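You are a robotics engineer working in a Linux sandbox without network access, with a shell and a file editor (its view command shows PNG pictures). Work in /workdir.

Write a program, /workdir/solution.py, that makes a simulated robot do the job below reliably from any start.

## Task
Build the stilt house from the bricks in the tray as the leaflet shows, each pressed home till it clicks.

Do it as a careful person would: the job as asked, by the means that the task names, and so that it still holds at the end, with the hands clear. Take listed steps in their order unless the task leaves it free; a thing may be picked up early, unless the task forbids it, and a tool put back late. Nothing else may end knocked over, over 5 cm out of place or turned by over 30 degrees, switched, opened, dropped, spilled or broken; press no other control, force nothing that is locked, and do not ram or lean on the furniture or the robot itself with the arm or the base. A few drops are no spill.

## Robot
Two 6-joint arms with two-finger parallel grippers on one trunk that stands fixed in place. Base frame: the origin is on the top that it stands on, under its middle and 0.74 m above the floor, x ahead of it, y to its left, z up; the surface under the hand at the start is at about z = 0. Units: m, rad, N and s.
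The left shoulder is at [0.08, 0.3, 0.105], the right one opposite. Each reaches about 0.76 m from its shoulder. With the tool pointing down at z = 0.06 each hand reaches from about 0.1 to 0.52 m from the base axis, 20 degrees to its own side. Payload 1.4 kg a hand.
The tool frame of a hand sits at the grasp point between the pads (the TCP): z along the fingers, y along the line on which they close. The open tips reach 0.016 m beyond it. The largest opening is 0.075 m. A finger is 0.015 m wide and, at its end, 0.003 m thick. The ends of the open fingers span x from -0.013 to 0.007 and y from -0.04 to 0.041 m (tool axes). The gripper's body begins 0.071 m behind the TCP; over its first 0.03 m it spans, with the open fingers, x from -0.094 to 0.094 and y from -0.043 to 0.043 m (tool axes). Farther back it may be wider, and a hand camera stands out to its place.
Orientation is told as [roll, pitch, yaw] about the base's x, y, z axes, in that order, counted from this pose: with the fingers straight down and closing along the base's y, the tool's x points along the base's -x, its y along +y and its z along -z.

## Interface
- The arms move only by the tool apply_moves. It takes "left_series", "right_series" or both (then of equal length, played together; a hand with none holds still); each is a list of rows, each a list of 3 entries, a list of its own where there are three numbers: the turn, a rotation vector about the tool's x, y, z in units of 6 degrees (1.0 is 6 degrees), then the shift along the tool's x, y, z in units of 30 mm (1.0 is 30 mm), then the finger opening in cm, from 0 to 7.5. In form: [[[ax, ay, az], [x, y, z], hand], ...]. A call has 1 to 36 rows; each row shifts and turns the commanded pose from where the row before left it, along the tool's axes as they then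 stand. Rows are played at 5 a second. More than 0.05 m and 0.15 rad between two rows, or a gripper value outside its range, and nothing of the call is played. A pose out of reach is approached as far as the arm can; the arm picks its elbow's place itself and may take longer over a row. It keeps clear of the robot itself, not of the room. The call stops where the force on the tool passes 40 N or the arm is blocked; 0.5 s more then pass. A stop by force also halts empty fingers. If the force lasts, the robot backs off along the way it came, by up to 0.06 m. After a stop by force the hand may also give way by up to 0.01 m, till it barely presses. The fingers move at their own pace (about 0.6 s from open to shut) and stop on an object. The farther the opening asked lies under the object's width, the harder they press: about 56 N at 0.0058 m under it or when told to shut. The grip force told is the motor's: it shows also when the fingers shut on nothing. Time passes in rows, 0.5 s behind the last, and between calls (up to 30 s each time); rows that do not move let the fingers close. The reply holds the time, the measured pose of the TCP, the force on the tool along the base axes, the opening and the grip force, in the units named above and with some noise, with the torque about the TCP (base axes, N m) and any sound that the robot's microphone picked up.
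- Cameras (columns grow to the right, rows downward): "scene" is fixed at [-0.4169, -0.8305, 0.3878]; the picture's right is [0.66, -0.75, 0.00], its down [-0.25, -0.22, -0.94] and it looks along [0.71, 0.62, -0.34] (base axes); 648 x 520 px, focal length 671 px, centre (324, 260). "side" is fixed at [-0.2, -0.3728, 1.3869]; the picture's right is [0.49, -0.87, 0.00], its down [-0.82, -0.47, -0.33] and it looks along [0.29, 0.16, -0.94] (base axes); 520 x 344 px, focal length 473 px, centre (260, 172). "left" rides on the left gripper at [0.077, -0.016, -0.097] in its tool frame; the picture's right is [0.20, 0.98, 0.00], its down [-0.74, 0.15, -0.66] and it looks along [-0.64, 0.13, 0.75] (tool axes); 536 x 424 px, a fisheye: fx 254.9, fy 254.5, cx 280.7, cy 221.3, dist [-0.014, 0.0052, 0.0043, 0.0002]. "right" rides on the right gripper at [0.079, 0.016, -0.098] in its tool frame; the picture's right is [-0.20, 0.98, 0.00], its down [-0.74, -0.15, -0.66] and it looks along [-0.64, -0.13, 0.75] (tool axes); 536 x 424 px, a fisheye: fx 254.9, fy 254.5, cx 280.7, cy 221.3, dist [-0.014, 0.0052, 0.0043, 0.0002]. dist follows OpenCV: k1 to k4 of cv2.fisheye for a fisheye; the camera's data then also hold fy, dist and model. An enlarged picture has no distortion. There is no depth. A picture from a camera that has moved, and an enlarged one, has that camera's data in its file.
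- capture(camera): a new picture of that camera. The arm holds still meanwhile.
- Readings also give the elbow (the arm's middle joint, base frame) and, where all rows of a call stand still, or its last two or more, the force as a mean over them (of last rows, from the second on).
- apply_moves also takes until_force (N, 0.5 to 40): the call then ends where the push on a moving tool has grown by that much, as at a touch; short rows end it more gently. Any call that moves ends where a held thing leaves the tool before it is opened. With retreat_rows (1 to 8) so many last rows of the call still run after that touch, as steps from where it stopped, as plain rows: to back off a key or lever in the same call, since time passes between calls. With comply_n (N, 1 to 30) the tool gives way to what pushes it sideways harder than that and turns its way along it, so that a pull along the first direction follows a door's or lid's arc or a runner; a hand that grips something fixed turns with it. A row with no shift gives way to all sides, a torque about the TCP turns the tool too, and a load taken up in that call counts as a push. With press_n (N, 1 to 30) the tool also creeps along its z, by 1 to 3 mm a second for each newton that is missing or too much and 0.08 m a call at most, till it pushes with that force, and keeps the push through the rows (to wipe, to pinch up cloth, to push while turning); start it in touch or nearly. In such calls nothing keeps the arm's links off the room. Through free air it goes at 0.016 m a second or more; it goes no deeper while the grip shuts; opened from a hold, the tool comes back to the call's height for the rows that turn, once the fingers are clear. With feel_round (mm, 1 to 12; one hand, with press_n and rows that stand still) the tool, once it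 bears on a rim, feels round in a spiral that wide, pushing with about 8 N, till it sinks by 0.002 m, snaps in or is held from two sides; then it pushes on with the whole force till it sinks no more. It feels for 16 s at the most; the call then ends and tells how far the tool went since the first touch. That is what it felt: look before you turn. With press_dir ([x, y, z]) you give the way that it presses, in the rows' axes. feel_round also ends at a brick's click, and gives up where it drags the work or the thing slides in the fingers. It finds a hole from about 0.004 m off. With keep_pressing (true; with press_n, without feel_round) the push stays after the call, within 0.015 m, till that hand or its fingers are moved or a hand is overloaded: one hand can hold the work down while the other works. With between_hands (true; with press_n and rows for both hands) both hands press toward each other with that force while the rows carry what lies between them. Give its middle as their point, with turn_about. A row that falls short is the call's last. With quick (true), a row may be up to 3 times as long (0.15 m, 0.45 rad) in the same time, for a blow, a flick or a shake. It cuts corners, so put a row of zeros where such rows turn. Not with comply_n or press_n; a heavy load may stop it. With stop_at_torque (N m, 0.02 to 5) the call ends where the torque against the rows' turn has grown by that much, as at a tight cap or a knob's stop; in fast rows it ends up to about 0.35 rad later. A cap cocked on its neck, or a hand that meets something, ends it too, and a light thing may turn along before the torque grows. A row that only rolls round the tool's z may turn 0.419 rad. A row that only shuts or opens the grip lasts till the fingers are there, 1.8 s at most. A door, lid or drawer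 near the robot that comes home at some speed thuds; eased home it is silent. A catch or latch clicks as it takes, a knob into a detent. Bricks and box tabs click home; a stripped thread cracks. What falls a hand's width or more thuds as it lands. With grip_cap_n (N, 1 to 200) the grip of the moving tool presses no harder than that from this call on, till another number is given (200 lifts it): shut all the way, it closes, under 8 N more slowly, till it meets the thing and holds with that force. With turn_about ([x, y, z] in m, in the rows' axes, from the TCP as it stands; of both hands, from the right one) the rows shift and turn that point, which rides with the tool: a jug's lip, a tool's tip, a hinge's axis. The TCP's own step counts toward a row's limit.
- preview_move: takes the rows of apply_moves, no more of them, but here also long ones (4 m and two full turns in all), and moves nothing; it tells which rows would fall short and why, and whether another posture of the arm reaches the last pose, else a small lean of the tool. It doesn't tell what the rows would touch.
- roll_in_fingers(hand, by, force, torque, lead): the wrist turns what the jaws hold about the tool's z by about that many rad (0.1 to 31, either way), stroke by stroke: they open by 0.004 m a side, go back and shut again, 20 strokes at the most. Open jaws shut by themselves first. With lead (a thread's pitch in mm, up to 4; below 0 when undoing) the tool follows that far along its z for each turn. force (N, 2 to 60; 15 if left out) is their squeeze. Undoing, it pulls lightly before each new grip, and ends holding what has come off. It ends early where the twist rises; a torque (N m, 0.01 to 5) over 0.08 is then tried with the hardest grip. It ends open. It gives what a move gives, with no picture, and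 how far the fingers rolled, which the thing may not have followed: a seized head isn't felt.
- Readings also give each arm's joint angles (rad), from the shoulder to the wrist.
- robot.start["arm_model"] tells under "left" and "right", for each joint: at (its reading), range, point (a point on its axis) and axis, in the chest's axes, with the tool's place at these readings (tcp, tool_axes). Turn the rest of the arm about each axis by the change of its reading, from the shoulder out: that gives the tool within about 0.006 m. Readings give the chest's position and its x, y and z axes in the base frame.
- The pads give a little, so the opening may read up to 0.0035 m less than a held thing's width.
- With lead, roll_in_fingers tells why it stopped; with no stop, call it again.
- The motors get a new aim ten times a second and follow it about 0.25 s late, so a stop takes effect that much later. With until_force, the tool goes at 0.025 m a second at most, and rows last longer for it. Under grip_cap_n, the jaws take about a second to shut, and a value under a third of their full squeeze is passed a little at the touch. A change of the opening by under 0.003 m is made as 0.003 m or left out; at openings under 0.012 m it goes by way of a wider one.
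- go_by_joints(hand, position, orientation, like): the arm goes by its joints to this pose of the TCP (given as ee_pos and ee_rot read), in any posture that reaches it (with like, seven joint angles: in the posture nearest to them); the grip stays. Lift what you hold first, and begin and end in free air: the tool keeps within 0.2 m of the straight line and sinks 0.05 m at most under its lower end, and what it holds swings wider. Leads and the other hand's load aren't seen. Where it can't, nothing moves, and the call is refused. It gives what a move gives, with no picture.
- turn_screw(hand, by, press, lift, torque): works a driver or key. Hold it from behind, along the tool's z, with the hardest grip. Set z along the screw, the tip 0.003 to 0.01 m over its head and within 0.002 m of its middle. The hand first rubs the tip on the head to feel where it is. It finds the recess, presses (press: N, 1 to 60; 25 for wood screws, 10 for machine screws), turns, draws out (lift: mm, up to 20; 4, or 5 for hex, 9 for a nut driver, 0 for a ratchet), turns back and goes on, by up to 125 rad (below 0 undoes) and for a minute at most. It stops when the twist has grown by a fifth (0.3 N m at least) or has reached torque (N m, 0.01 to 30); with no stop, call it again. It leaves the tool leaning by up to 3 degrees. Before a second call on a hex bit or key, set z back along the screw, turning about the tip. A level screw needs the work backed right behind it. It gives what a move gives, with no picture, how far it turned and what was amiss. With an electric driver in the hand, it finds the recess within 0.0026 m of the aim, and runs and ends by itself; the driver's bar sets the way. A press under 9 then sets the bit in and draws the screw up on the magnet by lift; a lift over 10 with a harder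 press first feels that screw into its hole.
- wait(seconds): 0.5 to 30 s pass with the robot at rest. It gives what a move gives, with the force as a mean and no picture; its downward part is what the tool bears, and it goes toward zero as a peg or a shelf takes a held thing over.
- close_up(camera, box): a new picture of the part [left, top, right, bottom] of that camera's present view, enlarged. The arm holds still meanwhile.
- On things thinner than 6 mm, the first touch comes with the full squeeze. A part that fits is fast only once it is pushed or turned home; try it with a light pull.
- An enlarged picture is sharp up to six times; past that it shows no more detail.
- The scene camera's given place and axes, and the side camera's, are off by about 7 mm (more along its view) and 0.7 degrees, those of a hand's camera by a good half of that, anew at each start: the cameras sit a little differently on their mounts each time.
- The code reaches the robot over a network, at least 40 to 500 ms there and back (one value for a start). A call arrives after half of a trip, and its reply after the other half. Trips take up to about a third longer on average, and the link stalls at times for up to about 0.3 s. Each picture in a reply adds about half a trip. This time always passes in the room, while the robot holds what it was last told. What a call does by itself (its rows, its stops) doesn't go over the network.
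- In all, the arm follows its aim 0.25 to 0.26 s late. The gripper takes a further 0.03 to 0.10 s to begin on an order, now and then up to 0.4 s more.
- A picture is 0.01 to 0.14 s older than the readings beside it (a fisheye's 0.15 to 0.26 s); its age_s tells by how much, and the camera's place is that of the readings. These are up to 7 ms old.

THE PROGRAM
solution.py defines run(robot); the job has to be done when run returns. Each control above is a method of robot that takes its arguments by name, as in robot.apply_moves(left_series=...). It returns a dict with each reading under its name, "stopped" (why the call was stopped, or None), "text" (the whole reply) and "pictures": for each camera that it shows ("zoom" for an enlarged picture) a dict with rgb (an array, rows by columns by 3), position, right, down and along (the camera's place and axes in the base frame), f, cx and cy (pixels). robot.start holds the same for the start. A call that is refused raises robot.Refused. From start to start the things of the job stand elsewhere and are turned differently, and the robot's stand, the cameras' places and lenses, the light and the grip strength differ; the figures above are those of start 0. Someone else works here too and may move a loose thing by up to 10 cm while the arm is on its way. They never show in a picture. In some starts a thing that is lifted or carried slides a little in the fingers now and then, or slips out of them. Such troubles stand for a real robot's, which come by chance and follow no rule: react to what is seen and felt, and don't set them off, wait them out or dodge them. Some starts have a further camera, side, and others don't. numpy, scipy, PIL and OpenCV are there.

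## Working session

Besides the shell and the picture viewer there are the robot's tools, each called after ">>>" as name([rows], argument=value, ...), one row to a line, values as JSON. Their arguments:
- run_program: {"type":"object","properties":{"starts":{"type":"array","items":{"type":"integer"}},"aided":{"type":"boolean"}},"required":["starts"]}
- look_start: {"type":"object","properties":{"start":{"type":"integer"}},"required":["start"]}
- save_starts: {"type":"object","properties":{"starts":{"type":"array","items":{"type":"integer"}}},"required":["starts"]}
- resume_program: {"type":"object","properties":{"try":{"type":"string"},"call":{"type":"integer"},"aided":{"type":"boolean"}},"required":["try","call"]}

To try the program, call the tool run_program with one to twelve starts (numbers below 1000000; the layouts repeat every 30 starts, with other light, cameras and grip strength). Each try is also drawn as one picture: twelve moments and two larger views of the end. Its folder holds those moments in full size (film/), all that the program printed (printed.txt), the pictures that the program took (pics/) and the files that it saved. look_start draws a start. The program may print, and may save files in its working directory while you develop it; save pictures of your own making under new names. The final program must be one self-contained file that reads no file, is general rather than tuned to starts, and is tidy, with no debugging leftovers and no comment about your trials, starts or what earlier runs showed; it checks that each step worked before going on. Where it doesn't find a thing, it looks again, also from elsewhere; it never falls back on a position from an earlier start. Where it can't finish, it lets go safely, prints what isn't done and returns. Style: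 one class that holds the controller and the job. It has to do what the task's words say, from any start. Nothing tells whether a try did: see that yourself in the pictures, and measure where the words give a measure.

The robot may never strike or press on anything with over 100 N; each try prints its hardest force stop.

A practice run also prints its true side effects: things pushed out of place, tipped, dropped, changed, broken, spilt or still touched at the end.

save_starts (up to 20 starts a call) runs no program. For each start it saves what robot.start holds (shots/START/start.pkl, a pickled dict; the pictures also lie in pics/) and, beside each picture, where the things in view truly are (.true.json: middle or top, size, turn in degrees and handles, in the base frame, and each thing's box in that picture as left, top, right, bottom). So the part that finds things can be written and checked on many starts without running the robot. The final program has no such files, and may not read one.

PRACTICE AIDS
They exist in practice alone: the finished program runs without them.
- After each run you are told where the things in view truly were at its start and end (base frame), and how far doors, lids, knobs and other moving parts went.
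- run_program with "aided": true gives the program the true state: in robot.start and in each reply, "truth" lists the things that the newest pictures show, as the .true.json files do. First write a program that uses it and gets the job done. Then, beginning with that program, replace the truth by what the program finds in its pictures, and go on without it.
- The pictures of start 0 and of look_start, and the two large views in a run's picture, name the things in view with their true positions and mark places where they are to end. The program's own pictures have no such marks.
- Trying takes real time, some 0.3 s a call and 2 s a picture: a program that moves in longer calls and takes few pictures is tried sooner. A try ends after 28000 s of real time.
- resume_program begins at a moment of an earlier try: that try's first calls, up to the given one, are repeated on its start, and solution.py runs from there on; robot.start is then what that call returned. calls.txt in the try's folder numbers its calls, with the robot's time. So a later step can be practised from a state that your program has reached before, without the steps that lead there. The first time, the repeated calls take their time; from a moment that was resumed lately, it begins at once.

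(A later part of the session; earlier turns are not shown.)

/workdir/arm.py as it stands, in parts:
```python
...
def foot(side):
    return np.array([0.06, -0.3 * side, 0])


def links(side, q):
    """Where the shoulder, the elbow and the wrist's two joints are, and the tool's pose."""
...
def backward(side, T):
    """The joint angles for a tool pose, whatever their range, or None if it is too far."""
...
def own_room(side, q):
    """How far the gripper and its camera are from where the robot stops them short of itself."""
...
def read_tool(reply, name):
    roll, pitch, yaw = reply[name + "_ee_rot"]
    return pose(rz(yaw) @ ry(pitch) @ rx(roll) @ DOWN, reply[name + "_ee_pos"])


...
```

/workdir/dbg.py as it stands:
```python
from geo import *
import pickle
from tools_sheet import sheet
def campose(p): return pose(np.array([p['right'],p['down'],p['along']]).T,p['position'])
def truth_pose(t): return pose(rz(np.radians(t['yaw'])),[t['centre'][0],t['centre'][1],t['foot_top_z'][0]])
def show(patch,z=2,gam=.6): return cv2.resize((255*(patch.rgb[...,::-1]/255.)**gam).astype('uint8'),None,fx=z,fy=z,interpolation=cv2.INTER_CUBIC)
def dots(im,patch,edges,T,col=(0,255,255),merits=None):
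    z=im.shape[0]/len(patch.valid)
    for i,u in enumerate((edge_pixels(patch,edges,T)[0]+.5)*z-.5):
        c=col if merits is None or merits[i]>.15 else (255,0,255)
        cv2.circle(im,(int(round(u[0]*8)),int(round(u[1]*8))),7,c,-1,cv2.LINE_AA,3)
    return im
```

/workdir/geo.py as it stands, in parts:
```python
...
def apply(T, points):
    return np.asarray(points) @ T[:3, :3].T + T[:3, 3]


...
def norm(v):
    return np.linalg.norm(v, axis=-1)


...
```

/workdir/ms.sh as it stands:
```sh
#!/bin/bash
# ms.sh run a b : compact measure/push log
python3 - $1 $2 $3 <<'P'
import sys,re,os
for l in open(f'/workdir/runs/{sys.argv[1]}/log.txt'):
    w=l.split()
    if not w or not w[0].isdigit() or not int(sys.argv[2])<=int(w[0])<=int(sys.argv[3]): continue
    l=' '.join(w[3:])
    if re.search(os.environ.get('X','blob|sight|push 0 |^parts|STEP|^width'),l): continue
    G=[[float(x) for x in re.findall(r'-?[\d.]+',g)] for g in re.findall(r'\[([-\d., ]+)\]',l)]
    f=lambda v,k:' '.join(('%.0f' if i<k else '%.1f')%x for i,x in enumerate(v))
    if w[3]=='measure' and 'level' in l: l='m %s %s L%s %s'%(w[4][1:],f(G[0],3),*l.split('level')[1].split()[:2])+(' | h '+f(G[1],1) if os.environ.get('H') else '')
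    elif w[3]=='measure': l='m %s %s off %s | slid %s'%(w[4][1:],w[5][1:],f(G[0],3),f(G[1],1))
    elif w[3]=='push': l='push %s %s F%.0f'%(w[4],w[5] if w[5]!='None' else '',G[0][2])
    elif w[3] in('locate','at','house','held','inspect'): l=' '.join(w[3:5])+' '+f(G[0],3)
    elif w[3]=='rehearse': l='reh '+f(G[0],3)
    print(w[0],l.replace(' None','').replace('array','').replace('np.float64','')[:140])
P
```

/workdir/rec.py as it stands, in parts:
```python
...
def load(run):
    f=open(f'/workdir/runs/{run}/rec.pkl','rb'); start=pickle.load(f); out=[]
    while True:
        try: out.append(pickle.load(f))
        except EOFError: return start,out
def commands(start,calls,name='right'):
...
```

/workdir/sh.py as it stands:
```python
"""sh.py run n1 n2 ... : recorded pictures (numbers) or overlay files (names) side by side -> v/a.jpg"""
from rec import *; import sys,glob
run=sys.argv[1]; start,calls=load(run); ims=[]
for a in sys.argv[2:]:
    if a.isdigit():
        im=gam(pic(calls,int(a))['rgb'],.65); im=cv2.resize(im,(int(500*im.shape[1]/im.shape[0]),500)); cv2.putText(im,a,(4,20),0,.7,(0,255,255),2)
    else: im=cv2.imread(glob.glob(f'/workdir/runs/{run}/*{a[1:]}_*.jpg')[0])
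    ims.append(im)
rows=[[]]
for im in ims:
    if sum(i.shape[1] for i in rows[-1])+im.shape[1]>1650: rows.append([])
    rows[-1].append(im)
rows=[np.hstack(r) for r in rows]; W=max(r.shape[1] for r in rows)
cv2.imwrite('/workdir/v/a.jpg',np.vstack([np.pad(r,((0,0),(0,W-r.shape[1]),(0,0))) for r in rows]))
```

```bash
cd /workdir && python3 - <<'P'
import re,glob,collections
for f in sorted(glob.glob('runs/019_*/log.txt')+glob.glob('runs/017_*/log.txt')):
    kind=None; out=[]; last=''
    for l in open(f):
        w=l.split()
        if len(w)>4 and w[3]=='PLAN': kind=w[4]
        if len(w)>5 and w[3]=='push' and 'click' in l:
            G=[[float(x) for x in re.findall(r'-?[\d.]+',g)] for g in re.findall(r'\[([-\d., ]+)\]',l)]
            out.append('%s:%s(%.0f)'%(kind[:3],w[4],G[0][2]))
    print(f[5:17],' '.join(out))
P
```

```text
017_start100 bro:12(15) bro:24(26) bro:12(18) bro:12(16) bei:24(26) bei:33(34) whi:12(14) whi:6(12) yel:24(24) yel:12(12) red:24(26) red:18(20) bla:18(22) gre:6(9) blu:24(26)
017_start101 bro:12(14) bro:24(26) bro:24(25) bro:12(13)
017_start102 bro:29(32) bro:12(15) bro:29(30)
017_start103 bro:12(16)
017_start104 bro:33(34) bro:12(15) bro:12(16) bro:12(14) bei:18(21) bei:24(27) whi:12(17) whi:12(14) yel:12(14) yel:12(12) red:18(20) red:24(25) bla:18(22)
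017_start105 bro:12(16) bro:12(15) bro:29(32) bro:12(17) bei:18(24) bei:24(29) whi:12(14) whi:24(27) yel:24(26) yel:12(15) red:29(32) red:18(22) bla:29(32)
019_start106 bro:33(35) bro:12(16) bro:12(18) bro:24(28) bei:29(31) bei:24(28) whi:12(18) whi:29(30) yel:24(29) yel:6(14) red:18(23) bla:29(31) blu:29(30)
019_start107 bro:12(14) bro:12(14) bro:6(13) bro:12(14) bro:12(13) bei:24(26) bei:24(26) whi:6(13) whi:12(17) yel:12(15)
019_start108 bro:12(15) bro:12(15) bro:12(16) bro:12(17) bei:18(20) bei:18(22) whi:12(16) whi:12(15) yel:12(16) yel:12(15) red:33(34)
019_start109 bro:12(14) bro:6(11) bro:12(15) bro:18(23) bro:12(16) bei:24(25) bei:24(24) whi:18(20) whi:12(14) yel:12(12) yel:12(13) red:29(30) red:18(21) bla:24(27)
019_start110 bro:12(15) bro:33(34) bro:12(15) bro:24(28) bei:18(22) bei:18(22) whi:12(16) whi:12(15) yel:12(16)
019_start111 bro:12(15) bro:12(16) bro:12(17) bro:12(14) bei:18(23) bei:24(24) whi:12(18) yel:12(15) yel:29(30) red:18(23) red:18(18) bla:18(22)
019_start112 bro:12(16) bro:12(16) bro:12(17) bro:12(16) bei:18(23)
019_start113 bro:12(15) bro:29(32) bro:12(16) bro:12(16) bei:18(22) bei:24(28) whi:12(16)
019_start115 bro:18(21) bro:24(27) bro:12(15) bro:12(17) bei:18(22) bei:12(17)
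019_start116 bro:18(21) bro:0(-1) bro:12(16) bro:12(14) bei:24(26)
019_start117 bro:12(15) bro:12(15) bro:12(16) bro:18(21) bei:29(30)
019_start118 bro:12(17) bro:12(16) bro:29(32) bro:12(17) bei:24(26) bei:18(24) whi:12(16)
```

```bash
cd /workdir && for r in 107 110 113 118; do echo "== $r"; grep -n "PLAN\|TROUBLE\|SET" runs/019_start$r/log.txt | cut -d: -f2- | sed 's/array//g; s/np.float64//g' | awk '{$2="";$3="";print}' | cut -c1-130 | tail -22; done
```

```text
== 107
851   PLAN beige ('beige', 'right', 'direct', ([293.13, -22.51]), (4.7), 'lean 0')
935   SET beige ['click'] 0.0001557817799707588
935   PLAN white ('white', 'right', 'direct', ([220.34, 51.71]), (1.7), 'lean 0')
979   SET white ['click'] 0.0001467722139078878
979   PLAN white ('white', 'right', 'direct', ([ 292.02, -395.63]), (1.7), 'lean 0')
1025   SET white ['click'] 0.00017390236633063605
1025   PLAN yellow ('yellow', 'right', 'direct', ([284.17, 79.71]), (2.4), 'lean 14')
1072   SET yellow ['click'] -0.00017919762247622234
1072   PLAN yellow ('yellow', 'left', ([278.72, 138.09]), ([282.41, 248.4 ]), (1.9), 'lean 0')
1090   PLAN yellow ('yellow', 'right', 'direct', ([278.72, 138.09]), (2.6), 'lean 14')
1104   TROUBLE the yellow part isn't between the fingers None None
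1112   PLAN yellow ('yellow', 'right', 'direct', ([282.74, 135.95]), (2.8), 'lean 14')
1115   TROUBLE the yellow part isn't where it was None None
1124   PLAN yellow ('yellow', 'right', 'direct', ([269.66, 129.01]), (3.6), 'lean 14')
1139   TROUBLE the yellow part can't be seen in the fingers None None
1152   PLAN yellow ('yellow', 'right', 'direct', ([ 261.27, -361.61]), (3.9), 'lean 14')
1155   TROUBLE the yellow part isn't where it was None None
1164   PLAN yellow False
1194   PLAN yellow ('black', 'right', ([ 116.47, -496.64]), ([ 145.39, -439.43]), (-0.9), 'lean 0')
1213   PLAN yellow None
1241   PLAN yellow None
1269   PLAN yellow None
== 110
475   SET white ['click'] 0.0003507181961116268
475   PLAN yellow ('yellow', 'right', 'direct', ([311.71, 130.34]), (2.4), 'lean 14')
488   TROUBLE the yellow part isn't between the fingers None None
497   PLAN yellow ('yellow', 'right', 'direct', ([250.8 , 168.62]), (2.7), 'lean 14')
542   SET yellow ['click'] -0.00022020856047867687
542   PLAN yellow ('yellow', 'left', ([315.85, 129.1 ]), ([306.35, 139.82]), (0.7), 'lean 52')
560   PLAN yellow ('yellow', 'left', ([299.16, 131.01]), ([319.16, 131.01]), (2.0), 'lean 0')
575   PLAN yellow ('yellow', 'right', 'direct', ([299.16, 131.01]), (2.7), 'lean 14')
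589   TROUBLE the yellow part isn't between the fingers None None
597   PLAN yellow ('yellow', 'right', 'direct', ([301.31, 131.98]), (3.0), 'lean 14')
610   TROUBLE the yellow part isn't between the fingers None None
619   PLAN yellow ('yellow', 'left', ([281.06, 134.32]), ([289.85, 138.96]), (1.3), 'lean 46')
639   PLAN yellow ('yellow', 'right', 'direct', ([279.16, 131.01]), (6.5), 'lean 0')
643   TROUBLE the yellow part can't be taken that way None None
651   PLAN yellow ('yellow', 'left', ([279.16, 151.01]), ([282.98, 135.93]), (3.0), 'lean 0')
669   PLAN yellow ('yellow', 'right', 'direct', ([279.16, 151.01]), (4.9), 'lean 14')
683   TROUBLE the yellow part isn't between the fingers None None
693   PLAN yellow False
722   PLAN yellow ('blue', 'left', ([439.16, 171.01]), ([323.66, 255.57]), (-0.0), 'lean 0')
738   PLAN yellow None
767   PLAN yellow None
796   PLAN yellow None
== 113
428   SET beige ['click'] 0.00018817246549346356
428   PLAN white ('white', 'right', 'direct', ([ 383.76, -295.3 ]), (2.0), 'lean 0')
466   SET white ['click'] 0.0003030364643986372
466   PLAN white ('white', 'right', 'direct', ([194.99, 171.11]), (2.2), 'lean 14')
479   TROUBLE the white part isn't between the fingers None None
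489   PLAN white False
520   PLAN white ('white', 'right', ([208.1 , 170.46]), ([160.51, 184.87]), (0.3), 'lean 58')
539   PLAN white ('white', 'left', ([210.01, 173.76]), ([210.01, 173.76]), (1.5), 'lean 0')
555   PLAN white ('white', 'right', 'direct', ([210.01, 173.76]), (2.5), 'lean 14')
558   TROUBLE the white part has gone None None
566   PLAN white ('white', 'right', 'direct', ([204. , 176.45]), (3.2), 'lean 14')
579   TROUBLE the white part isn't between the fingers None None
588   PLAN white ('white', 'right', ([209.67, 189.94]), ([193.51, 176.61]), (0.6), 'lean 58')
592   TROUBLE the right arm was stopped None None
602   PLAN white ('white', 'right', ([206.36, 191.84]), ([195.5 , 177.36]), (0.3), 'lean 58')
606   TROUBLE the right arm was stopped None None
608   TROUBLE the right arm was stopped None None
610   TROUBLE the right arm was stopped None None
612   TROUBLE the right arm was stopped None None
614   TROUBLE the right arm was stopped None None
616   TROUBLE the right arm was stopped None None
618   TROUBLE the right arm was stopped None None
== 118
141   PLAN brown ('brown', 'right', 'direct', ([ 454.41, -355.94]), (1.9), 'lean 14')
179   SET brown ['click'] -0.00019633158254702375
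179   PLAN brown ('brown', 'right', 'direct', ([ 205.77, -433.44]), (2.4), 'lean 14')
228   SET brown ['click'] -0.00020284126169489367
228   PLAN brown ('brown', 'left', ([271.85, 60.53]), ([288.7 , 238.58]), (2.7), 'lean 0')
244   PLAN brown ('brown', 'right', 'direct', ([271.85, 60.53]), (1.8), 'lean 0')
318   SET brown ['click'] 0.0004598200384571226
318   PLAN beige ('beige', 'right', 'direct', ([ 423.26, -446.33]), (1.8), 'lean 0')
359   SET beige ['click'] 0.0003263393139307444
359   PLAN beige ('beige', 'left', ([274.36, -59.44]), ([406.51, 130.29]), (3.9), 'lean 0')
379   PLAN beige ('beige', 'right', 'direct', ([274.36, -59.44]), (4.8), 'lean 0')
391   TROUBLE the beige part isn't between the fingers None None
401   PLAN beige ('beige', 'right', 'direct', ([272.85, -55.89]), (5.3), 'lean 0')
445   SET beige ['click'] 0.00013669331188078532
445   PLAN white ('white', 'right', 'direct', ([ 297.2 , -509.35]), (1.9), 'lean 0')
477   SET white ['click'] 0.0003748993426025207
477   PLAN white ('white', 'right', 'direct', ([102.52, 60.34]), (2.7), 'lean 0')
492   TROUBLE the white part can't be seen in the fingers None None
505   PLAN white False
537   PLAN white None
571   PLAN white None
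603   PLAN white None
```

```bash
cd /workdir && cat rec.py dev.py q.py && python3 - <<'P'
from rec import *
start,calls=load('019_start113')
for i in range(588,612):
    c=calls[i-1] if 0 else calls[i]
    print(i, c[0] if isinstance(c,tuple) else c.keys(), [k for k in c[2] if 'reach' in k] if isinstance(c,tuple) else '')
P
```

```text
from body import *
import pickle
def load(run):
    f=open(f'/workdir/runs/{run}/rec.pkl','rb'); start=pickle.load(f); out=[]
    while True:
        try: out.append(pickle.load(f))
        except EOFError: return start,out
def commands(start,calls,name='right'):
    side=1 if name=='right' else -1; T=read_tool(start,name); out=[]
    for i,(c,k,r) in enumerate(calls):
        if c=='go_by_joints' and k['hand']==name: o=k['orientation']; T=pose(rz(o[2])@ry(o[1])@rx(o[0])@DOWN,k['position'])
        elif c=='apply_moves' and name+'_series' in k:
            for w,p,g in k[name+'_series']: T=T@nudge(np.r_[np.radians(6)*np.array(w),.03*np.array(p)])
        else: continue
        if isinstance(r,dict): out.append((i+1,backward(side,T),backward(side,read_tool(r,name)),r))
    return out
def pic(calls,n):
    p=dict(next(iter(calls[n-1][2]['pictures'].values()))); p['rgb']=cv2.imdecode(p['rgb'],1); return p
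def gam(rgb,g=.7): return (255*(rgb[...,::-1]/255.)**g).astype('uint8')
"""development-only helpers: logging, recording, overlays"""
import time,pickle,os,traceback
from dbg import *
np.set_printoptions(precision=2,suppress=True,linewidth=220)
LOG=open('log.txt','w')
def log(*a): print(*a,file=LOG,flush=True)
class Rec:
    def __init__(s,robot):
        s._r=robot; s.start=robot.start; s.Refused=robot.Refused; s.n=0; s.f=open('rec.pkl','wb'); s.truth={}; s.clock=0
        pickle.dump(robot.start,s.f)
    def __getattr__(s,name):
        def f(**k):
            s.n+=1
            try: r=getattr(s._r,name)(**k)
            except s.Refused as e:
                log('REFUSED',name,e); pickle.dump((name,k,str(e)),s.f); raise
            c=dict(r)
            if 'pictures' in r: c['pictures']={a:dict(p,rgb=cv2.imencode('.png',p['rgb'])[1]) for a,p in r['pictures'].items()}
            pickle.dump((name,k,c),s.f); s.f.flush(); s.last=r; s.clock=r.get('clock',s.clock)
            return r
        return f
def overlay(name,*fits):
    ims=[cv2.resize(dots(show(f.patch,2),f.patch,f.edges,f.T,merits=f.merits),(500,500),interpolation=cv2.INTER_AREA) for f in fits if f.count]
    if ims: cv2.imwrite(name+'.jpg',np.hstack(ims))
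"""q.py run a b : readings of calls a..b"""
from rec import *; import sys
start,calls=load(sys.argv[1]); arm=sys.argv[4] if len(sys.argv)>4 else 'right'
for n in range(int(sys.argv[2]),int(sys.argv[3])+1):
    c,k,r=calls[n-1]
    if not isinstance(r,dict): print(n,c,r); continue
    if arm+'_ee_pos' not in r: continue
    rows=k.get(arm+'_series',[])
    print(n,c[:5],len(rows),'%.1f'%rows[-1][2] if rows else '','t%.1f'%r['clock'],(np.array(r[arm+'_ee_pos'])*1e3).round(1),'F',r[arm+'_ft_force'],'w%.1f'%(r[arm+'_width']*1e3),r[arm+'_grasp_force'],r.get('heard',''),r['stopped'] or '',[(a,r[a]) for a in r if 'reach' in a] or '')
588 apply_moves []
589 capture []
590 close_up []
591 apply_moves ['right hand out of reach, approached as far as the arm can']
592 go_by_joints []
593 apply_moves []
594 apply_moves []
595 capture []
596 close_up []
597 apply_moves []
598 capture []
599 apply_moves []
600 capture []
601 close_up []
602 apply_moves []
603 capture []
604 close_up []
605 apply_moves ['right hand out of reach, approached as far as the arm can']
606 go_by_joints []
607 apply_moves ['right hand out of reach, approached as far as the arm can']
608 go_by_joints []
609 apply_moves ['right hand out of reach, approached as far as the arm can']
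610 go_by_joints []
611 apply_moves ['right hand out of reach, approached as far as the arm can']
```

```bash
cd /workdir && python3 q.py 019_start113 588 612 | cut -c1-330; python3 - <<'P'
from rec import *
np.set_printoptions(precision=3,suppress=True)
start,calls=load('019_start113')
for n,c,q,r in commands(start,calls):
    if 586<n<612: print(n,c,q,'own %.3f %.3f'%(own_room(1,c),own_room(1,q)))
P
```

```text
589 apply 14 7.5 t770.7 [180.1 162.5  81.4] F [0.7, -7.0, -1.1] w74.9 0.1   
592 apply 4 7.5 t772.2 [180.6 163.9  78.6] F [0.8, -5.4, -0.5] w74.9 0.2   [('right hand out of reach, approached as far as the arm can', "row 2 (row 2: the arm would meet the robot's body; short by 0.011 m and 0.017 rad)")]
593 go_by 0  t773.0 [181.  163.7  79. ] F [0.1, -0.6, -0.3] w74.9 0.1   
594 apply 5 7.5 t774.6 [180.7 163.5 100.4] F [0.7, -7.9, -1.7] w74.9 0.2   
595 apply 24 7.5 t780.0 [ 351.  -140.1  138.8] F [3.5, 3.4, 1.7] w74.9 0.0   
598 apply 12 0.0 t786.1 [193.4 141.4  95. ] F [-1.4, -6.6, -2.2] w0.0 33.4   
600 apply 12 0.0 t789.4 [176.  163.8 103.3] F [1.0, 6.7, 1.9] w0.0 33.5   
603 apply 21 7.5 t795.4 [178.5 173.3  99.8] F [0.6, 1.5, 1.5] w74.6 0.1   
606 apply 5 7.5 t797.0 [178.1 173.6  80.6] F [0.1, 0.5, 1.9] w74.6 0.0   [('right hand out of reach, approached as far as the arm can', "row 3 (row 3: the arm would meet the robot's body; short by 0.008 m and 0.0 rad)")]
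607 go_by 0  t797.8 [178.6 173.7  80.8] F [0.6, -2.8, -0.2] w74.6 0.0   
608 apply 8 7.5 t799.0 [180.2 173.4 107.7] F [0.0, -3.3, -1.2] w74.6 0.0   [('right hand out of reach, approached as far as the arm can', 'row 3 (row 3: the arm would meet the other arm; short by 0.01 m and 0.0 rad)')]
609 go_by 0  t799.8 [180.1 172.6 108.1] F [0.6, -3.1, -1.4] w74.6 0.0   
610 apply 7 7.5 t801.0 [180.3 172.1 125.7] F [-0.6, 0.6, -2.1] w74.6 0.1   [('right hand out of reach, approached as far as the arm can', 'row 3 (row 3: the arm would meet the other arm; short by 0.009 m and 0.017 rad)')]
611 go_by 0  t801.8 [180.7 171.5 126.2] F [0.2, -1.6, -0.7] w74.6 0.2   
612 apply 6 7.5 t802.8 [180.5 172.9 134.1] F [0.0, -2.2, -1.4] w74.6 0.1   [('right hand out of reach, approached as far as the arm can', 'row 2 (row 2: the arm would meet the other arm; short by 0.017 m and 0.035 rad)')]
587 [ 1.351  0.963  0.539  1.47   1.641 -0.944] [ 1.349  0.903  0.638  1.409  1.626 -0.928] own 0.152 0.154
589 [ 1.593  0.888  0.962  1.348  2.19  -1.534] [ 1.591  0.865  0.979  1.355  2.166 -1.516] own 0.097 0.093
592 [ 1.583  0.899  1.016  1.26   2.19  -1.54 ] [ 1.591  0.87   0.981  1.344  2.168 -1.516] own 0.103 0.094
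593 [ 1.591  0.87   0.981  1.344  2.168 -1.516] [ 1.589  0.87   0.98   1.346  2.166 -1.516] own 0.094 0.094
594 [ 1.59   0.896  0.871  1.452  2.168 -1.523] [ 1.59   0.872  0.891  1.435  2.166 -1.518] own 0.095 0.094
595 [ 0.52   0.406  1.261  1.485  1.592 -0.038] [ 0.527  0.43   1.25   1.48   1.607 -0.047] own 0.092 0.093
598 [ 1.288  0.723  0.969  1.176  1.579 -0.016] [ 1.286  0.701  0.985  1.191  1.589 -0.026] own 0.113 0.114
600 [ 1.431  0.622  1.08   1.114  1.653 -0.938] [ 1.424  0.654  1.063  1.128  1.64  -0.928] own 0.122 0.121
603 [ 1.6    0.859  0.937  1.353  2.19  -1.519] [ 1.596  0.862  0.912  1.367  2.172 -1.516] own 0.098 0.100
606 [ 1.601  0.903  1.007  1.272  2.19  -1.527] [ 1.597  0.875  0.966  1.311  2.173 -1.515] own 0.098 0.099
607 [ 1.597  0.875  0.966  1.311  2.173 -1.515] [ 1.595  0.876  0.963  1.313  2.171 -1.513] own 0.099 0.100
608 [ 1.606  0.776  0.724  1.495  2.223 -1.506] [ 1.592  0.872  0.864  1.409  2.172 -1.519] own 0.121 0.102
609 [ 1.592  0.872  0.864  1.409  2.172 -1.519] [ 1.592  0.875  0.856  1.42   2.171 -1.518] own 0.102 0.101
610 [ 1.601  0.786  0.715  1.503  2.217 -1.51 ] [ 1.593  0.871  0.795  1.475  2.176 -1.517] own 0.121 0.103
611 [ 1.593  0.871  0.795  1.475  2.176 -1.517] [ 1.592  0.869  0.797  1.476  2.176 -1.517] own 0.103 0.103
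```

```bash
cd /workdir && cat > t35.py <<'P'
from rec import *; import glob
np.set_printoptions(precision=3,suppress=True,linewidth=200)
def seg(balls,start,run):
    along = np.clip((balls - start) @ run / np.dot(run, run), 0, 1)
    return norm(balls - start - np.outer(along, run))
for run in sorted(glob.glob('runs/019_*'))+sorted(glob.glob('runs/017_*')):
    start,calls=load(run[5:])
    seen=0
    for name,side,other in (('right',1,'left'),('left',-1,'right')):
        for n,c,q,r in commands(start,calls,name):
            why=[r[k] for k in r if 'reach' in k]
            if why and seen<7:
                seen+=1
                j,tool=links(side,q); qo=backward(-side,read_tool(r,other)); jo,_=links(-side,qo)
                balls = apply(tool, [(-0.037, 0, -0.045), (0.084, 0.018 * side, -0.108)])
                print(run[9:],n,name,why[0][14:70],'own %.3f'%own_room(side,q),'foot',seg(balls,foot(-side),np.array((0,0,.05)))-.077-(0.07,0.016),'upper',seg(balls,jo[0],jo[1]-jo[0])-.04-(0.07,0.016), jo[1] if 'other' in why[0] else '')
P
python3 t35.py
```

```text
start113 592 right the arm would meet the robot's body; short by 0.011 m an own 0.094 foot [0.009 0.165] upper [0.05  0.145] 
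start113 606 right the arm would meet the robot's body; short by 0.008 m an own 0.099 foot [0.001 0.163] upper [0.041 0.14 ] 
start113 608 right the arm would meet the other arm; short by 0.01 m and 0. own 0.102 foot [0.012 0.183] upper [0.041 0.141] [0.055 0.293 0.367]
start113 610 right the arm would meet the other arm; short by 0.009 m and 0 own 0.103 foot [0.022 0.196] upper [0.041 0.142] [0.055 0.293 0.367]
start113 612 right the arm would meet the other arm; short by 0.017 m and 0 own 0.105 foot [0.027 0.203] upper [0.04  0.142] [0.055 0.293 0.367]
start113 614 right the arm would meet the other arm; short by 0.011 m and 0 own 0.105 foot [0.027 0.203] upper [0.04  0.142] [0.055 0.293 0.367]
start113 616 right the arm would meet the other arm; short by 0.01 m and 0. own 0.106 foot [0.028 0.204] upper [0.04  0.142] [0.055 0.293 0.367]
start104 777 right the arm would meet the robot's body; short by 0.005 m an own 0.012 foot [0.397 0.47 ] upper [0.442 0.519] 
start104 818 right the arm would meet the robot's body; short by 0.008 m an own 0.008 foot [0.397 0.471] upper [0.443 0.52 ] 
start104 857 right the arm would meet the robot's body; short by 0.01 m and own 0.007 foot [0.396 0.467] upper [0.442 0.517] 
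start104 902 right the arm would meet the robot's body; short by 0.009 m an own 0.006 foot [0.395 0.467] upper [0.442 0.517] 
start105 673 right the arm would meet the robot's body; short by 0.008 m an own 0.016 foot [0.415 0.453] upper [0.461 0.5  ] 
start105 714 right the arm would meet the robot's body; short by 0.007 m an own 0.020 foot [0.416 0.453] upper [0.462 0.499] 
start105 757 right the arm would meet the robot's body; short by 0.007 m an own 0.018 foot [0.417 0.453] upper [0.462 0.5  ] 
start105 803 right the arm would meet the robot's body; short by 0.006 m an own 0.019 foot [0.42  0.459] upper [0.465 0.505] 
start105 856 right the arm would meet the robot's body; short by 0.006 m an own 0.022 foot [0.422 0.465] upper [0.468 0.511] 
start105 903 right the arm would meet the robot's body; short by 0.007 m an own 0.024 foot [0.422 0.464] upper [0.468 0.511] 
start105 958 right the arm would meet the robot's body; short by 0.007 m an own 0.025 foot [0.423 0.466] upper [0.469 0.512] 
```

```bash
cd /workdir && cat > t35.py <<'P'
from rec import *; import glob
np.set_printoptions(precision=3,suppress=True,linewidth=200)
def seg(balls,start,run):
    along = np.clip((balls - start) @ run / np.dot(run, run), 0, 1)
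    return norm(balls - start - np.outer(along, run))
start,calls=load('019_start113')
for n,c,q,r in commands(start,calls,'right'):
    if 585<n<618:
        j,tool=links(1,q); qo=backward(-1,read_tool(r,'left')); jo,_=links(-1,qo)
        balls = np.vstack([apply(tool, [(-0.037, 0, -0.045),(-.044,0,-.1)]),j[3],j[2]])
        print(n,any('reach' in k for k in r),seg(balls,jo[0],jo[1]-jo[0]),seg(balls,jo[1],jo[2]-jo[1]),balls[2:].ravel())
print(jo)
P
python3 t35.py
```

```text
587 False [0.169 0.164 0.167 0.173] [0.278 0.233 0.194 0.175] [0.167 0.173 0.263 0.163 0.159 0.336]
589 False [0.161 0.148 0.14  0.128] [0.306 0.263 0.213 0.155] [0.05  0.169 0.194 0.05  0.173 0.268]
592 True [0.16  0.147 0.139 0.128] [0.308 0.265 0.215 0.157] [0.051 0.17  0.191 0.051 0.174 0.265]
593 False [0.161 0.147 0.139 0.128] [0.308 0.264 0.214 0.156] [0.051 0.17  0.192 0.051 0.174 0.266]
594 False [0.159 0.145 0.137 0.126] [0.289 0.246 0.197 0.143] [0.051 0.17  0.213 0.051 0.174 0.287]
595 False [0.531 0.528 0.523 0.522] [0.556 0.54  0.526 0.522] [ 0.387 -0.11   0.304  0.389 -0.109  0.378]
598 False [0.197 0.198 0.205 0.214] [0.291 0.255 0.226 0.215] [0.189 0.141 0.267 0.184 0.123 0.338]
600 False [0.155 0.156 0.166 0.18 ] [0.261 0.221 0.189 0.181] [0.127 0.148 0.267 0.123 0.127 0.338]
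603 False [0.151 0.139 0.135 0.128] [0.286 0.243 0.197 0.145] [0.048 0.172 0.212 0.048 0.172 0.286]
606 True [0.151 0.14  0.135 0.127] [0.303 0.26  0.211 0.155] [0.048 0.174 0.193 0.048 0.175 0.267]
607 False [0.151 0.14  0.135 0.127] [0.303 0.259 0.211 0.155] [0.048 0.174 0.193 0.048 0.175 0.267]
608 True [0.151 0.138 0.133 0.126] [0.279 0.237 0.19  0.14 ] [0.05  0.173 0.22  0.05  0.173 0.294]
609 False [0.151 0.139 0.133 0.125] [0.279 0.236 0.189 0.139] [0.05  0.173 0.22  0.05  0.174 0.294]
610 True [0.151 0.138 0.133 0.126] [0.265 0.223 0.178 0.134] [0.05  0.171 0.237 0.05  0.171 0.311]
611 False [0.151 0.139 0.133 0.126] [0.265 0.222 0.178 0.134] [0.05  0.171 0.238 0.05  0.171 0.312]
612 True [0.15  0.138 0.133 0.127] [0.257 0.216 0.172 0.132] [0.05  0.171 0.246 0.05  0.17  0.32 ]
613 False [0.15  0.138 0.133 0.127] [0.258 0.216 0.173 0.132] [0.05  0.17  0.245 0.05  0.17  0.319]
614 True [0.15  0.138 0.133 0.127] [0.258 0.216 0.173 0.132] [0.049 0.171 0.246 0.049 0.17  0.32 ]
615 False [0.15  0.138 0.133 0.127] [0.258 0.216 0.173 0.132] [0.05  0.171 0.245 0.05  0.17  0.319]
616 True [0.15  0.138 0.133 0.127] [0.256 0.215 0.171 0.132] [0.05  0.171 0.247 0.05  0.169 0.321]
617 False [0.15  0.138 0.133 0.127] [0.256 0.215 0.172 0.132] [0.05  0.171 0.247 0.05  0.17  0.321]
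[[0.071 0.317 0.105]
 [0.055 0.293 0.367]
 [0.195 0.501 0.392]
 [0.196 0.503 0.318]]
```

```bash
cd /workdir && for r in 115 116 117 112 109 108; do echo "== $r"; grep -n "PLAN\|TROUBLE\|SET" runs/019_start$r/log.txt | cut -d: -f2- | sed 's/array//g; s/np.float64//g' | awk '{$2="";$3="";print}' | cut -c1-130 | tail -14; done
```

```text
== 115
850   TROUBLE the white part doesn't go in None None
864   PLAN white ('white', 'right', 'direct', ([ 250.88, -471.85]), (4.1), 'lean 0')
926   TROUBLE the white part doesn't go in None None
940   PLAN white ('white', 'right', 'direct', ([ 250.88, -471.85]), (2.1), 'lean 14')
1004   TROUBLE the white part doesn't go in None None
1018   PLAN white ('white', 'right', 'direct', ([ 250.88, -471.85]), (3.7), 'lean 14')
1082   TROUBLE the white part doesn't go in None None
1096   PLAN white ('white', 'right', 'direct', ([ 230.88, -472.06]), (3.1), 'lean 14')
1162   TROUBLE the white part doesn't go in None None
1176   PLAN white False
1215   PLAN white ('white', 'right', 'direct', ([ 228.06, -471.55]), (5.0), 'lean 0')
1279   TROUBLE the white part doesn't go in None None
1293   PLAN white ('white', 'right', 'direct', ([ 250.88, -471.85]), (7.2), 'lean 14')
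1357   TROUBLE the white part doesn't go in None None
== 116
315   TROUBLE the house isn't where it was None None
329   PLAN brown ('brown', 'right', 'direct', ([ 284.22, -355.51]), (1.9), 'lean 0')
355   SET brown ['click'] 1.9545688767424324e-05
355   PLAN beige ('beige', 'right', 'direct', ([ 354.51, -493.88]), (1.7), 'lean 0')
386   SET beige ['click'] 0.00038202517530887964
386   PLAN beige ('beige', 'right', ([246.32, -55.24]), ([319.23, 103.73]), (4.1), 'lean 15')
403   PLAN beige ('beige', 'right', 'direct', ([246.32, -55.24]), (4.7), 'lean 0')
411   TROUBLE the right arm was stopped stopped in row 1 (right hand): the force on the tool passed its limit at 40 N (the reading
423   PLAN beige False
463   PLAN beige ('yellow', 'right', ([247.3 , 84.75]), ([282.23, 26.94]), (-1.2), 'lean 15')
467   TROUBLE the yellow part has gone None None
477   PLAN beige None
512   PLAN beige None
553   PLAN beige None
== 117
169   PLAN brown ('brown', 'right', 'direct', ([ 306.77, -373.57]), (1.6), 'lean 0')
206   SET brown ['click'] 0.0002808059654396712
206   PLAN brown ('brown', 'right', 'direct', ([ 297.01, -316.81]), (1.6), 'lean 0')
247   SET brown ['click'] 0.0002294303161350722
247   PLAN brown ('brown', 'left', ([261.22, 139.16]), ([347.28, 262.19]), (1.1), 'lean 0')
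263   PLAN brown ('brown', 'right', 'direct', ([261.22, 139.16]), (2.0), 'lean 14')
292   SET brown ['click'] 0.00048568246140253367
292   PLAN beige ('beige', 'right', 'direct', ([ 370.33, -343.36]), (1.9), 'lean 0')
325   SET beige ['click'] 0.0003132337027146326
325   PLAN beige False
355   PLAN beige ('red', 'left', ([281.22, 159.16]), ([353.92, 164.32]), (-0.8), 'lean 0')
371   PLAN beige None
403   PLAN beige None
433   PLAN beige None
== 112
497   TROUBLE the beige part isn't between the fingers None None
507   PLAN beige ('beige', 'right', 'direct', ([ 278.61, -402.4 ]), (6.2), 'lean 0')
516   TROUBLE the beige part isn't between the fingers None None
525   PLAN beige ('beige', 'right', 'direct', ([ 279.29, -401.37]), (6.3), 'lean 0')
587   TROUBLE the beige part doesn't go in None None
605   PLAN beige ('beige', 'right', 'direct', ([ 380.33, -441.86]), (5.6), 'lean 0')
672   TROUBLE the beige part doesn't go in None None
690   PLAN beige ('beige', 'right', 'direct', ([ 380.33, -441.86]), (7.3), 'lean 0')
701   TROUBLE the beige part isn't between the fingers None None
711   TROUBLE the house can't be found None None
720   TROUBLE the house can't be found None None
729   TROUBLE the house can't be found None None
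738   TROUBLE the house can't be found None None
747   TROUBLE the house can't be found None None
== 109
993   PLAN grey ('grey', 'right', 'direct', ([ 332.57, -429.7 ]), (4.8), 'lean 27')
1057   TROUBLE the grey part doesn't go in None None
1071   PLAN grey ('grey', 'right', 'direct', ([ 292.57, -449.7 ]), (5.6), 'lean 27')
1135   TROUBLE the grey part doesn't go in None None
1150   PLAN grey ('grey', 'right', ([ 272.57, -489.7 ]), ([ 272.57, -469.7 ]), (16.1), 'lean 0')
1152   TROUBLE the grey part has gone None None
1158   TROUBLE the house can't be found None None
1164   TROUBLE the house can't be found None None
1170   TROUBLE the house can't be found None None
1176   TROUBLE the house can't be found None None
1182   TROUBLE the house can't be found None None
1188   TROUBLE the house can't be found None None
1194   TROUBLE the house can't be found None None
1200   TROUBLE the house can't be found None None
== 108
435   PLAN yellow ('yellow', 'left', ([257.93, 57.58]), ([272.94, 244.23]), (2.0), 'lean 0')
451   PLAN yellow ('yellow', 'right', 'direct', ([257.93, 57.58]), (2.9), 'lean 14')
494   SET yellow ['click'] 0.00010339060271782885
494   PLAN yellow ('yellow', 'right', ([272.72, 157.84]), ([292.17, 149.48]), (0.7), 'lean 52')
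509   PLAN yellow ('yellow', 'right', 'direct', ([276.53, 157.85]), (2.9), 'lean 14')
543   SET yellow ['click'] -3.8330439126377236e-05
543   PLAN red ('red', 'right', 'direct', ([ 423.2 , -306.44]), (2.0), 'lean 14')
587   SET red ['click'] -0.00045692428740654045
587   PLAN red ('red', 'right', 'direct', ([401.88, -2.39]), (2.3), 'lean 14')
600   TROUBLE the red part isn't between the fingers None None
612   PLAN red False
644   PLAN red None
678   PLAN red None
710   PLAN red None
```

```bash
cd /workdir && ./ms.sh 019_start116 300 330 | tail -22; ./ms.sh 019_start116 403 425; python3 q.py 019_start116 404 413 | cut -c1-250; ./ms.sh 019_start108 587 612; ls runs/019_start116 | head -5; ls runs/019_start116/film
```

```text
300 m .52 .55 off -5 -1 0 0.6 -0.2 3.9 | slid 5 -1.8 -0.6 0.1
301 push 6  F11
302 m .52 .55 off -4 -2 1 0.6 -0.1 3.9 | slid 4 -1.8 -0.6 0.0
303 push 12  F19
304 m .53 .54 off -3 -2 1 0.6 -0.1 3.9 | slid 4 -1.8 -0.6 0.0
306 m .52 .55 off -6 -3 1 0.6 -0.4 3.8 | slid 4 -1.9 -0.6 0.2
309 m .53 .55 off -0 -3 -0 0.0 0.1 4.1 | slid 3 -1.8 -0.6 0.1
310 push 6  F11
311 m .53 .55 off 0 -3 -0 0.1 0.0 4.1 | slid 3 -1.8 -0.6 0.1
312 push 12  F18
313 m .52 .53 off 1 -2 1 0.0 0.1 4.1 | slid 4 -1.8 -0.7 0.1
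314 push 18  F23
315 TROUBLE the house isn't where it was
319 house 0.54 1 -17 -9 5.3 3.5 1.5
321 held 0.53 1 21 -0 -1.9 -0.7 0.1
329 PLAN brown ('brown', 'right', 'direct', ([ 284.22, -355.51]), (1.9), 'lean 0')
403 PLAN beige ('beige', 'right', 'direct', ([246.32, -55.24]), (4.7), 'lean 0')
406 locate 0.52 0 1 -4 -1.1 0.5 -0.4
408 locate 0.52 0 0 -3 0.2 0.4 -0.1
410 at grip -4 2 2 0.4 -1.8 -0.1
411 TROUBLE the right arm was stopped stopped in row 1 (right hand): the force on the tool passed its limit at 40 N (the readings are from after
416 house 0.40 2 -3 -1 0.3 1.9 0.6
423 PLAN beige False
404 apply 5 4.9 t575.6 [254.1 -43.2  69.7] F [-3.7, -1.6, -1.6] w49.7 0.0   
407 apply 4 4.9 t578.2 [256.4 -40.4  50.3] F [-1.0, 1.2, 2.1] w49.7 0.1   
409 apply 3 4.9 t580.1 [249.9 -35.3  52.2] F [3.6, 2.4, 0.5] w49.7 0.0   
410 apply 7 4.9 t582.3 [255.4 -38.7  28.5] F [0.8, 1.2, 3.3] w49.7 0.1   
411 apply 2 0.0 t583.4 [256.2 -40.9  30.2] F [1.6, 0.7, 1.2] w40.2 50.9  stopped in row 1 (right hand): the force on the tool passed its limit at 40 N (the readings are from after the stop); the commanded pose is now the measured one 
412 go_by 0  t584.4 [256.3 -41.1  30.2] F [-1.4, -0.5, -0.7] w40.2 51.4   
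413 apply 6 0.0 t586.3 [256.7 -43.4  74.9] F [-0.2, 1.0, -2.6] w40.2 50.6   
587 inspect 0.52 -3 -6 0 0.7 -0.1 -0.5
587 SET red ['click'] -0.00045692428740654045
587 PLAN red ('red', 'right', 'direct', ([401.88, -2.39]), (2.3), 'lean 14')
590 locate 0.60 0 0 -2 -2.1 -1.6 2.3
592 locate 0.57 0 0 -2 0.2 -0.2 1.4
594 at grip 14 1 -3 0.9 -1.2 4.2
596 at grip 6 -2 -1 0.7 -0.6 2.5
598 at grip 36 0 -14 1.4 -7.9 5.1
600 TROUBLE the red part isn't between the fingers
604 house 0.54 -2 4 2 -1.1 -1.5 -0.2
612 PLAN red False
0045_sight.jpg
0048_sight.jpg
0051_sight.jpg
0054_sight.jpg
0057_sight.jpg
00_0s.png
01_37s.png
02_61s.png
03_105s.png
04_153s.png
05_192s.png
06_268s.png
07_334s.png
08_460s.png
09_631s.png
10_702s.png
11_804s.png
```

```bash
cd /workdir && python3 q.py 019_start108 591 601 | cut -c1-150; python3 sh.py 019_start108 589 592 @0592 606 609 && echo ok
```

```text
591 apply 5 7.5 t975.2 [397.4  -7.   47.6] F [4.3, 3.8, 0.0] w73.8 0.0   
593 apply 3 7.5 t977.4 [396.2 -15.1  50. ] F [4.8, 5.6, 0.6] w73.8 0.0   
594 apply 7 7.5 t979.7 [397.7  -6.2  28.4] F [0.0, -0.2, 2.1] w73.8 0.1   
595 apply 3 7.5 t981.2 [397.1 -15.   52.1] F [0.7, 0.7, -1.2] w73.8 0.0   
596 apply 7 7.5 t983.5 [397.4  -6.8  26.7] F [0.0, -0.3, 2.1] w73.8 0.2   
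597 apply 3 7.5 t985.0 [397.2 -14.6  52. ] F [0.1, 1.3, -1.6] w73.8 0.0   
598 apply 7 7.5 t987.3 [401.8  -0.9  29.6] F [0.7, -0.4, 2.2] w73.8 0.4   
599 apply 2 0.0 t989.0 [402.2  -2.1  25.9] F [2.3, 0.0, 4.1] w23.7 56.3   
600 apply 2 7.5 t990.6 [403.2  -0.8  23.2] F [0.2, -0.6, 2.7] w74.4 0.0   
601 apply 6 7.5 t992.7 [404.3  -3.5  74.5] F [-5.2, -3.7, -1.0] w74.6 0.1   
ok
```

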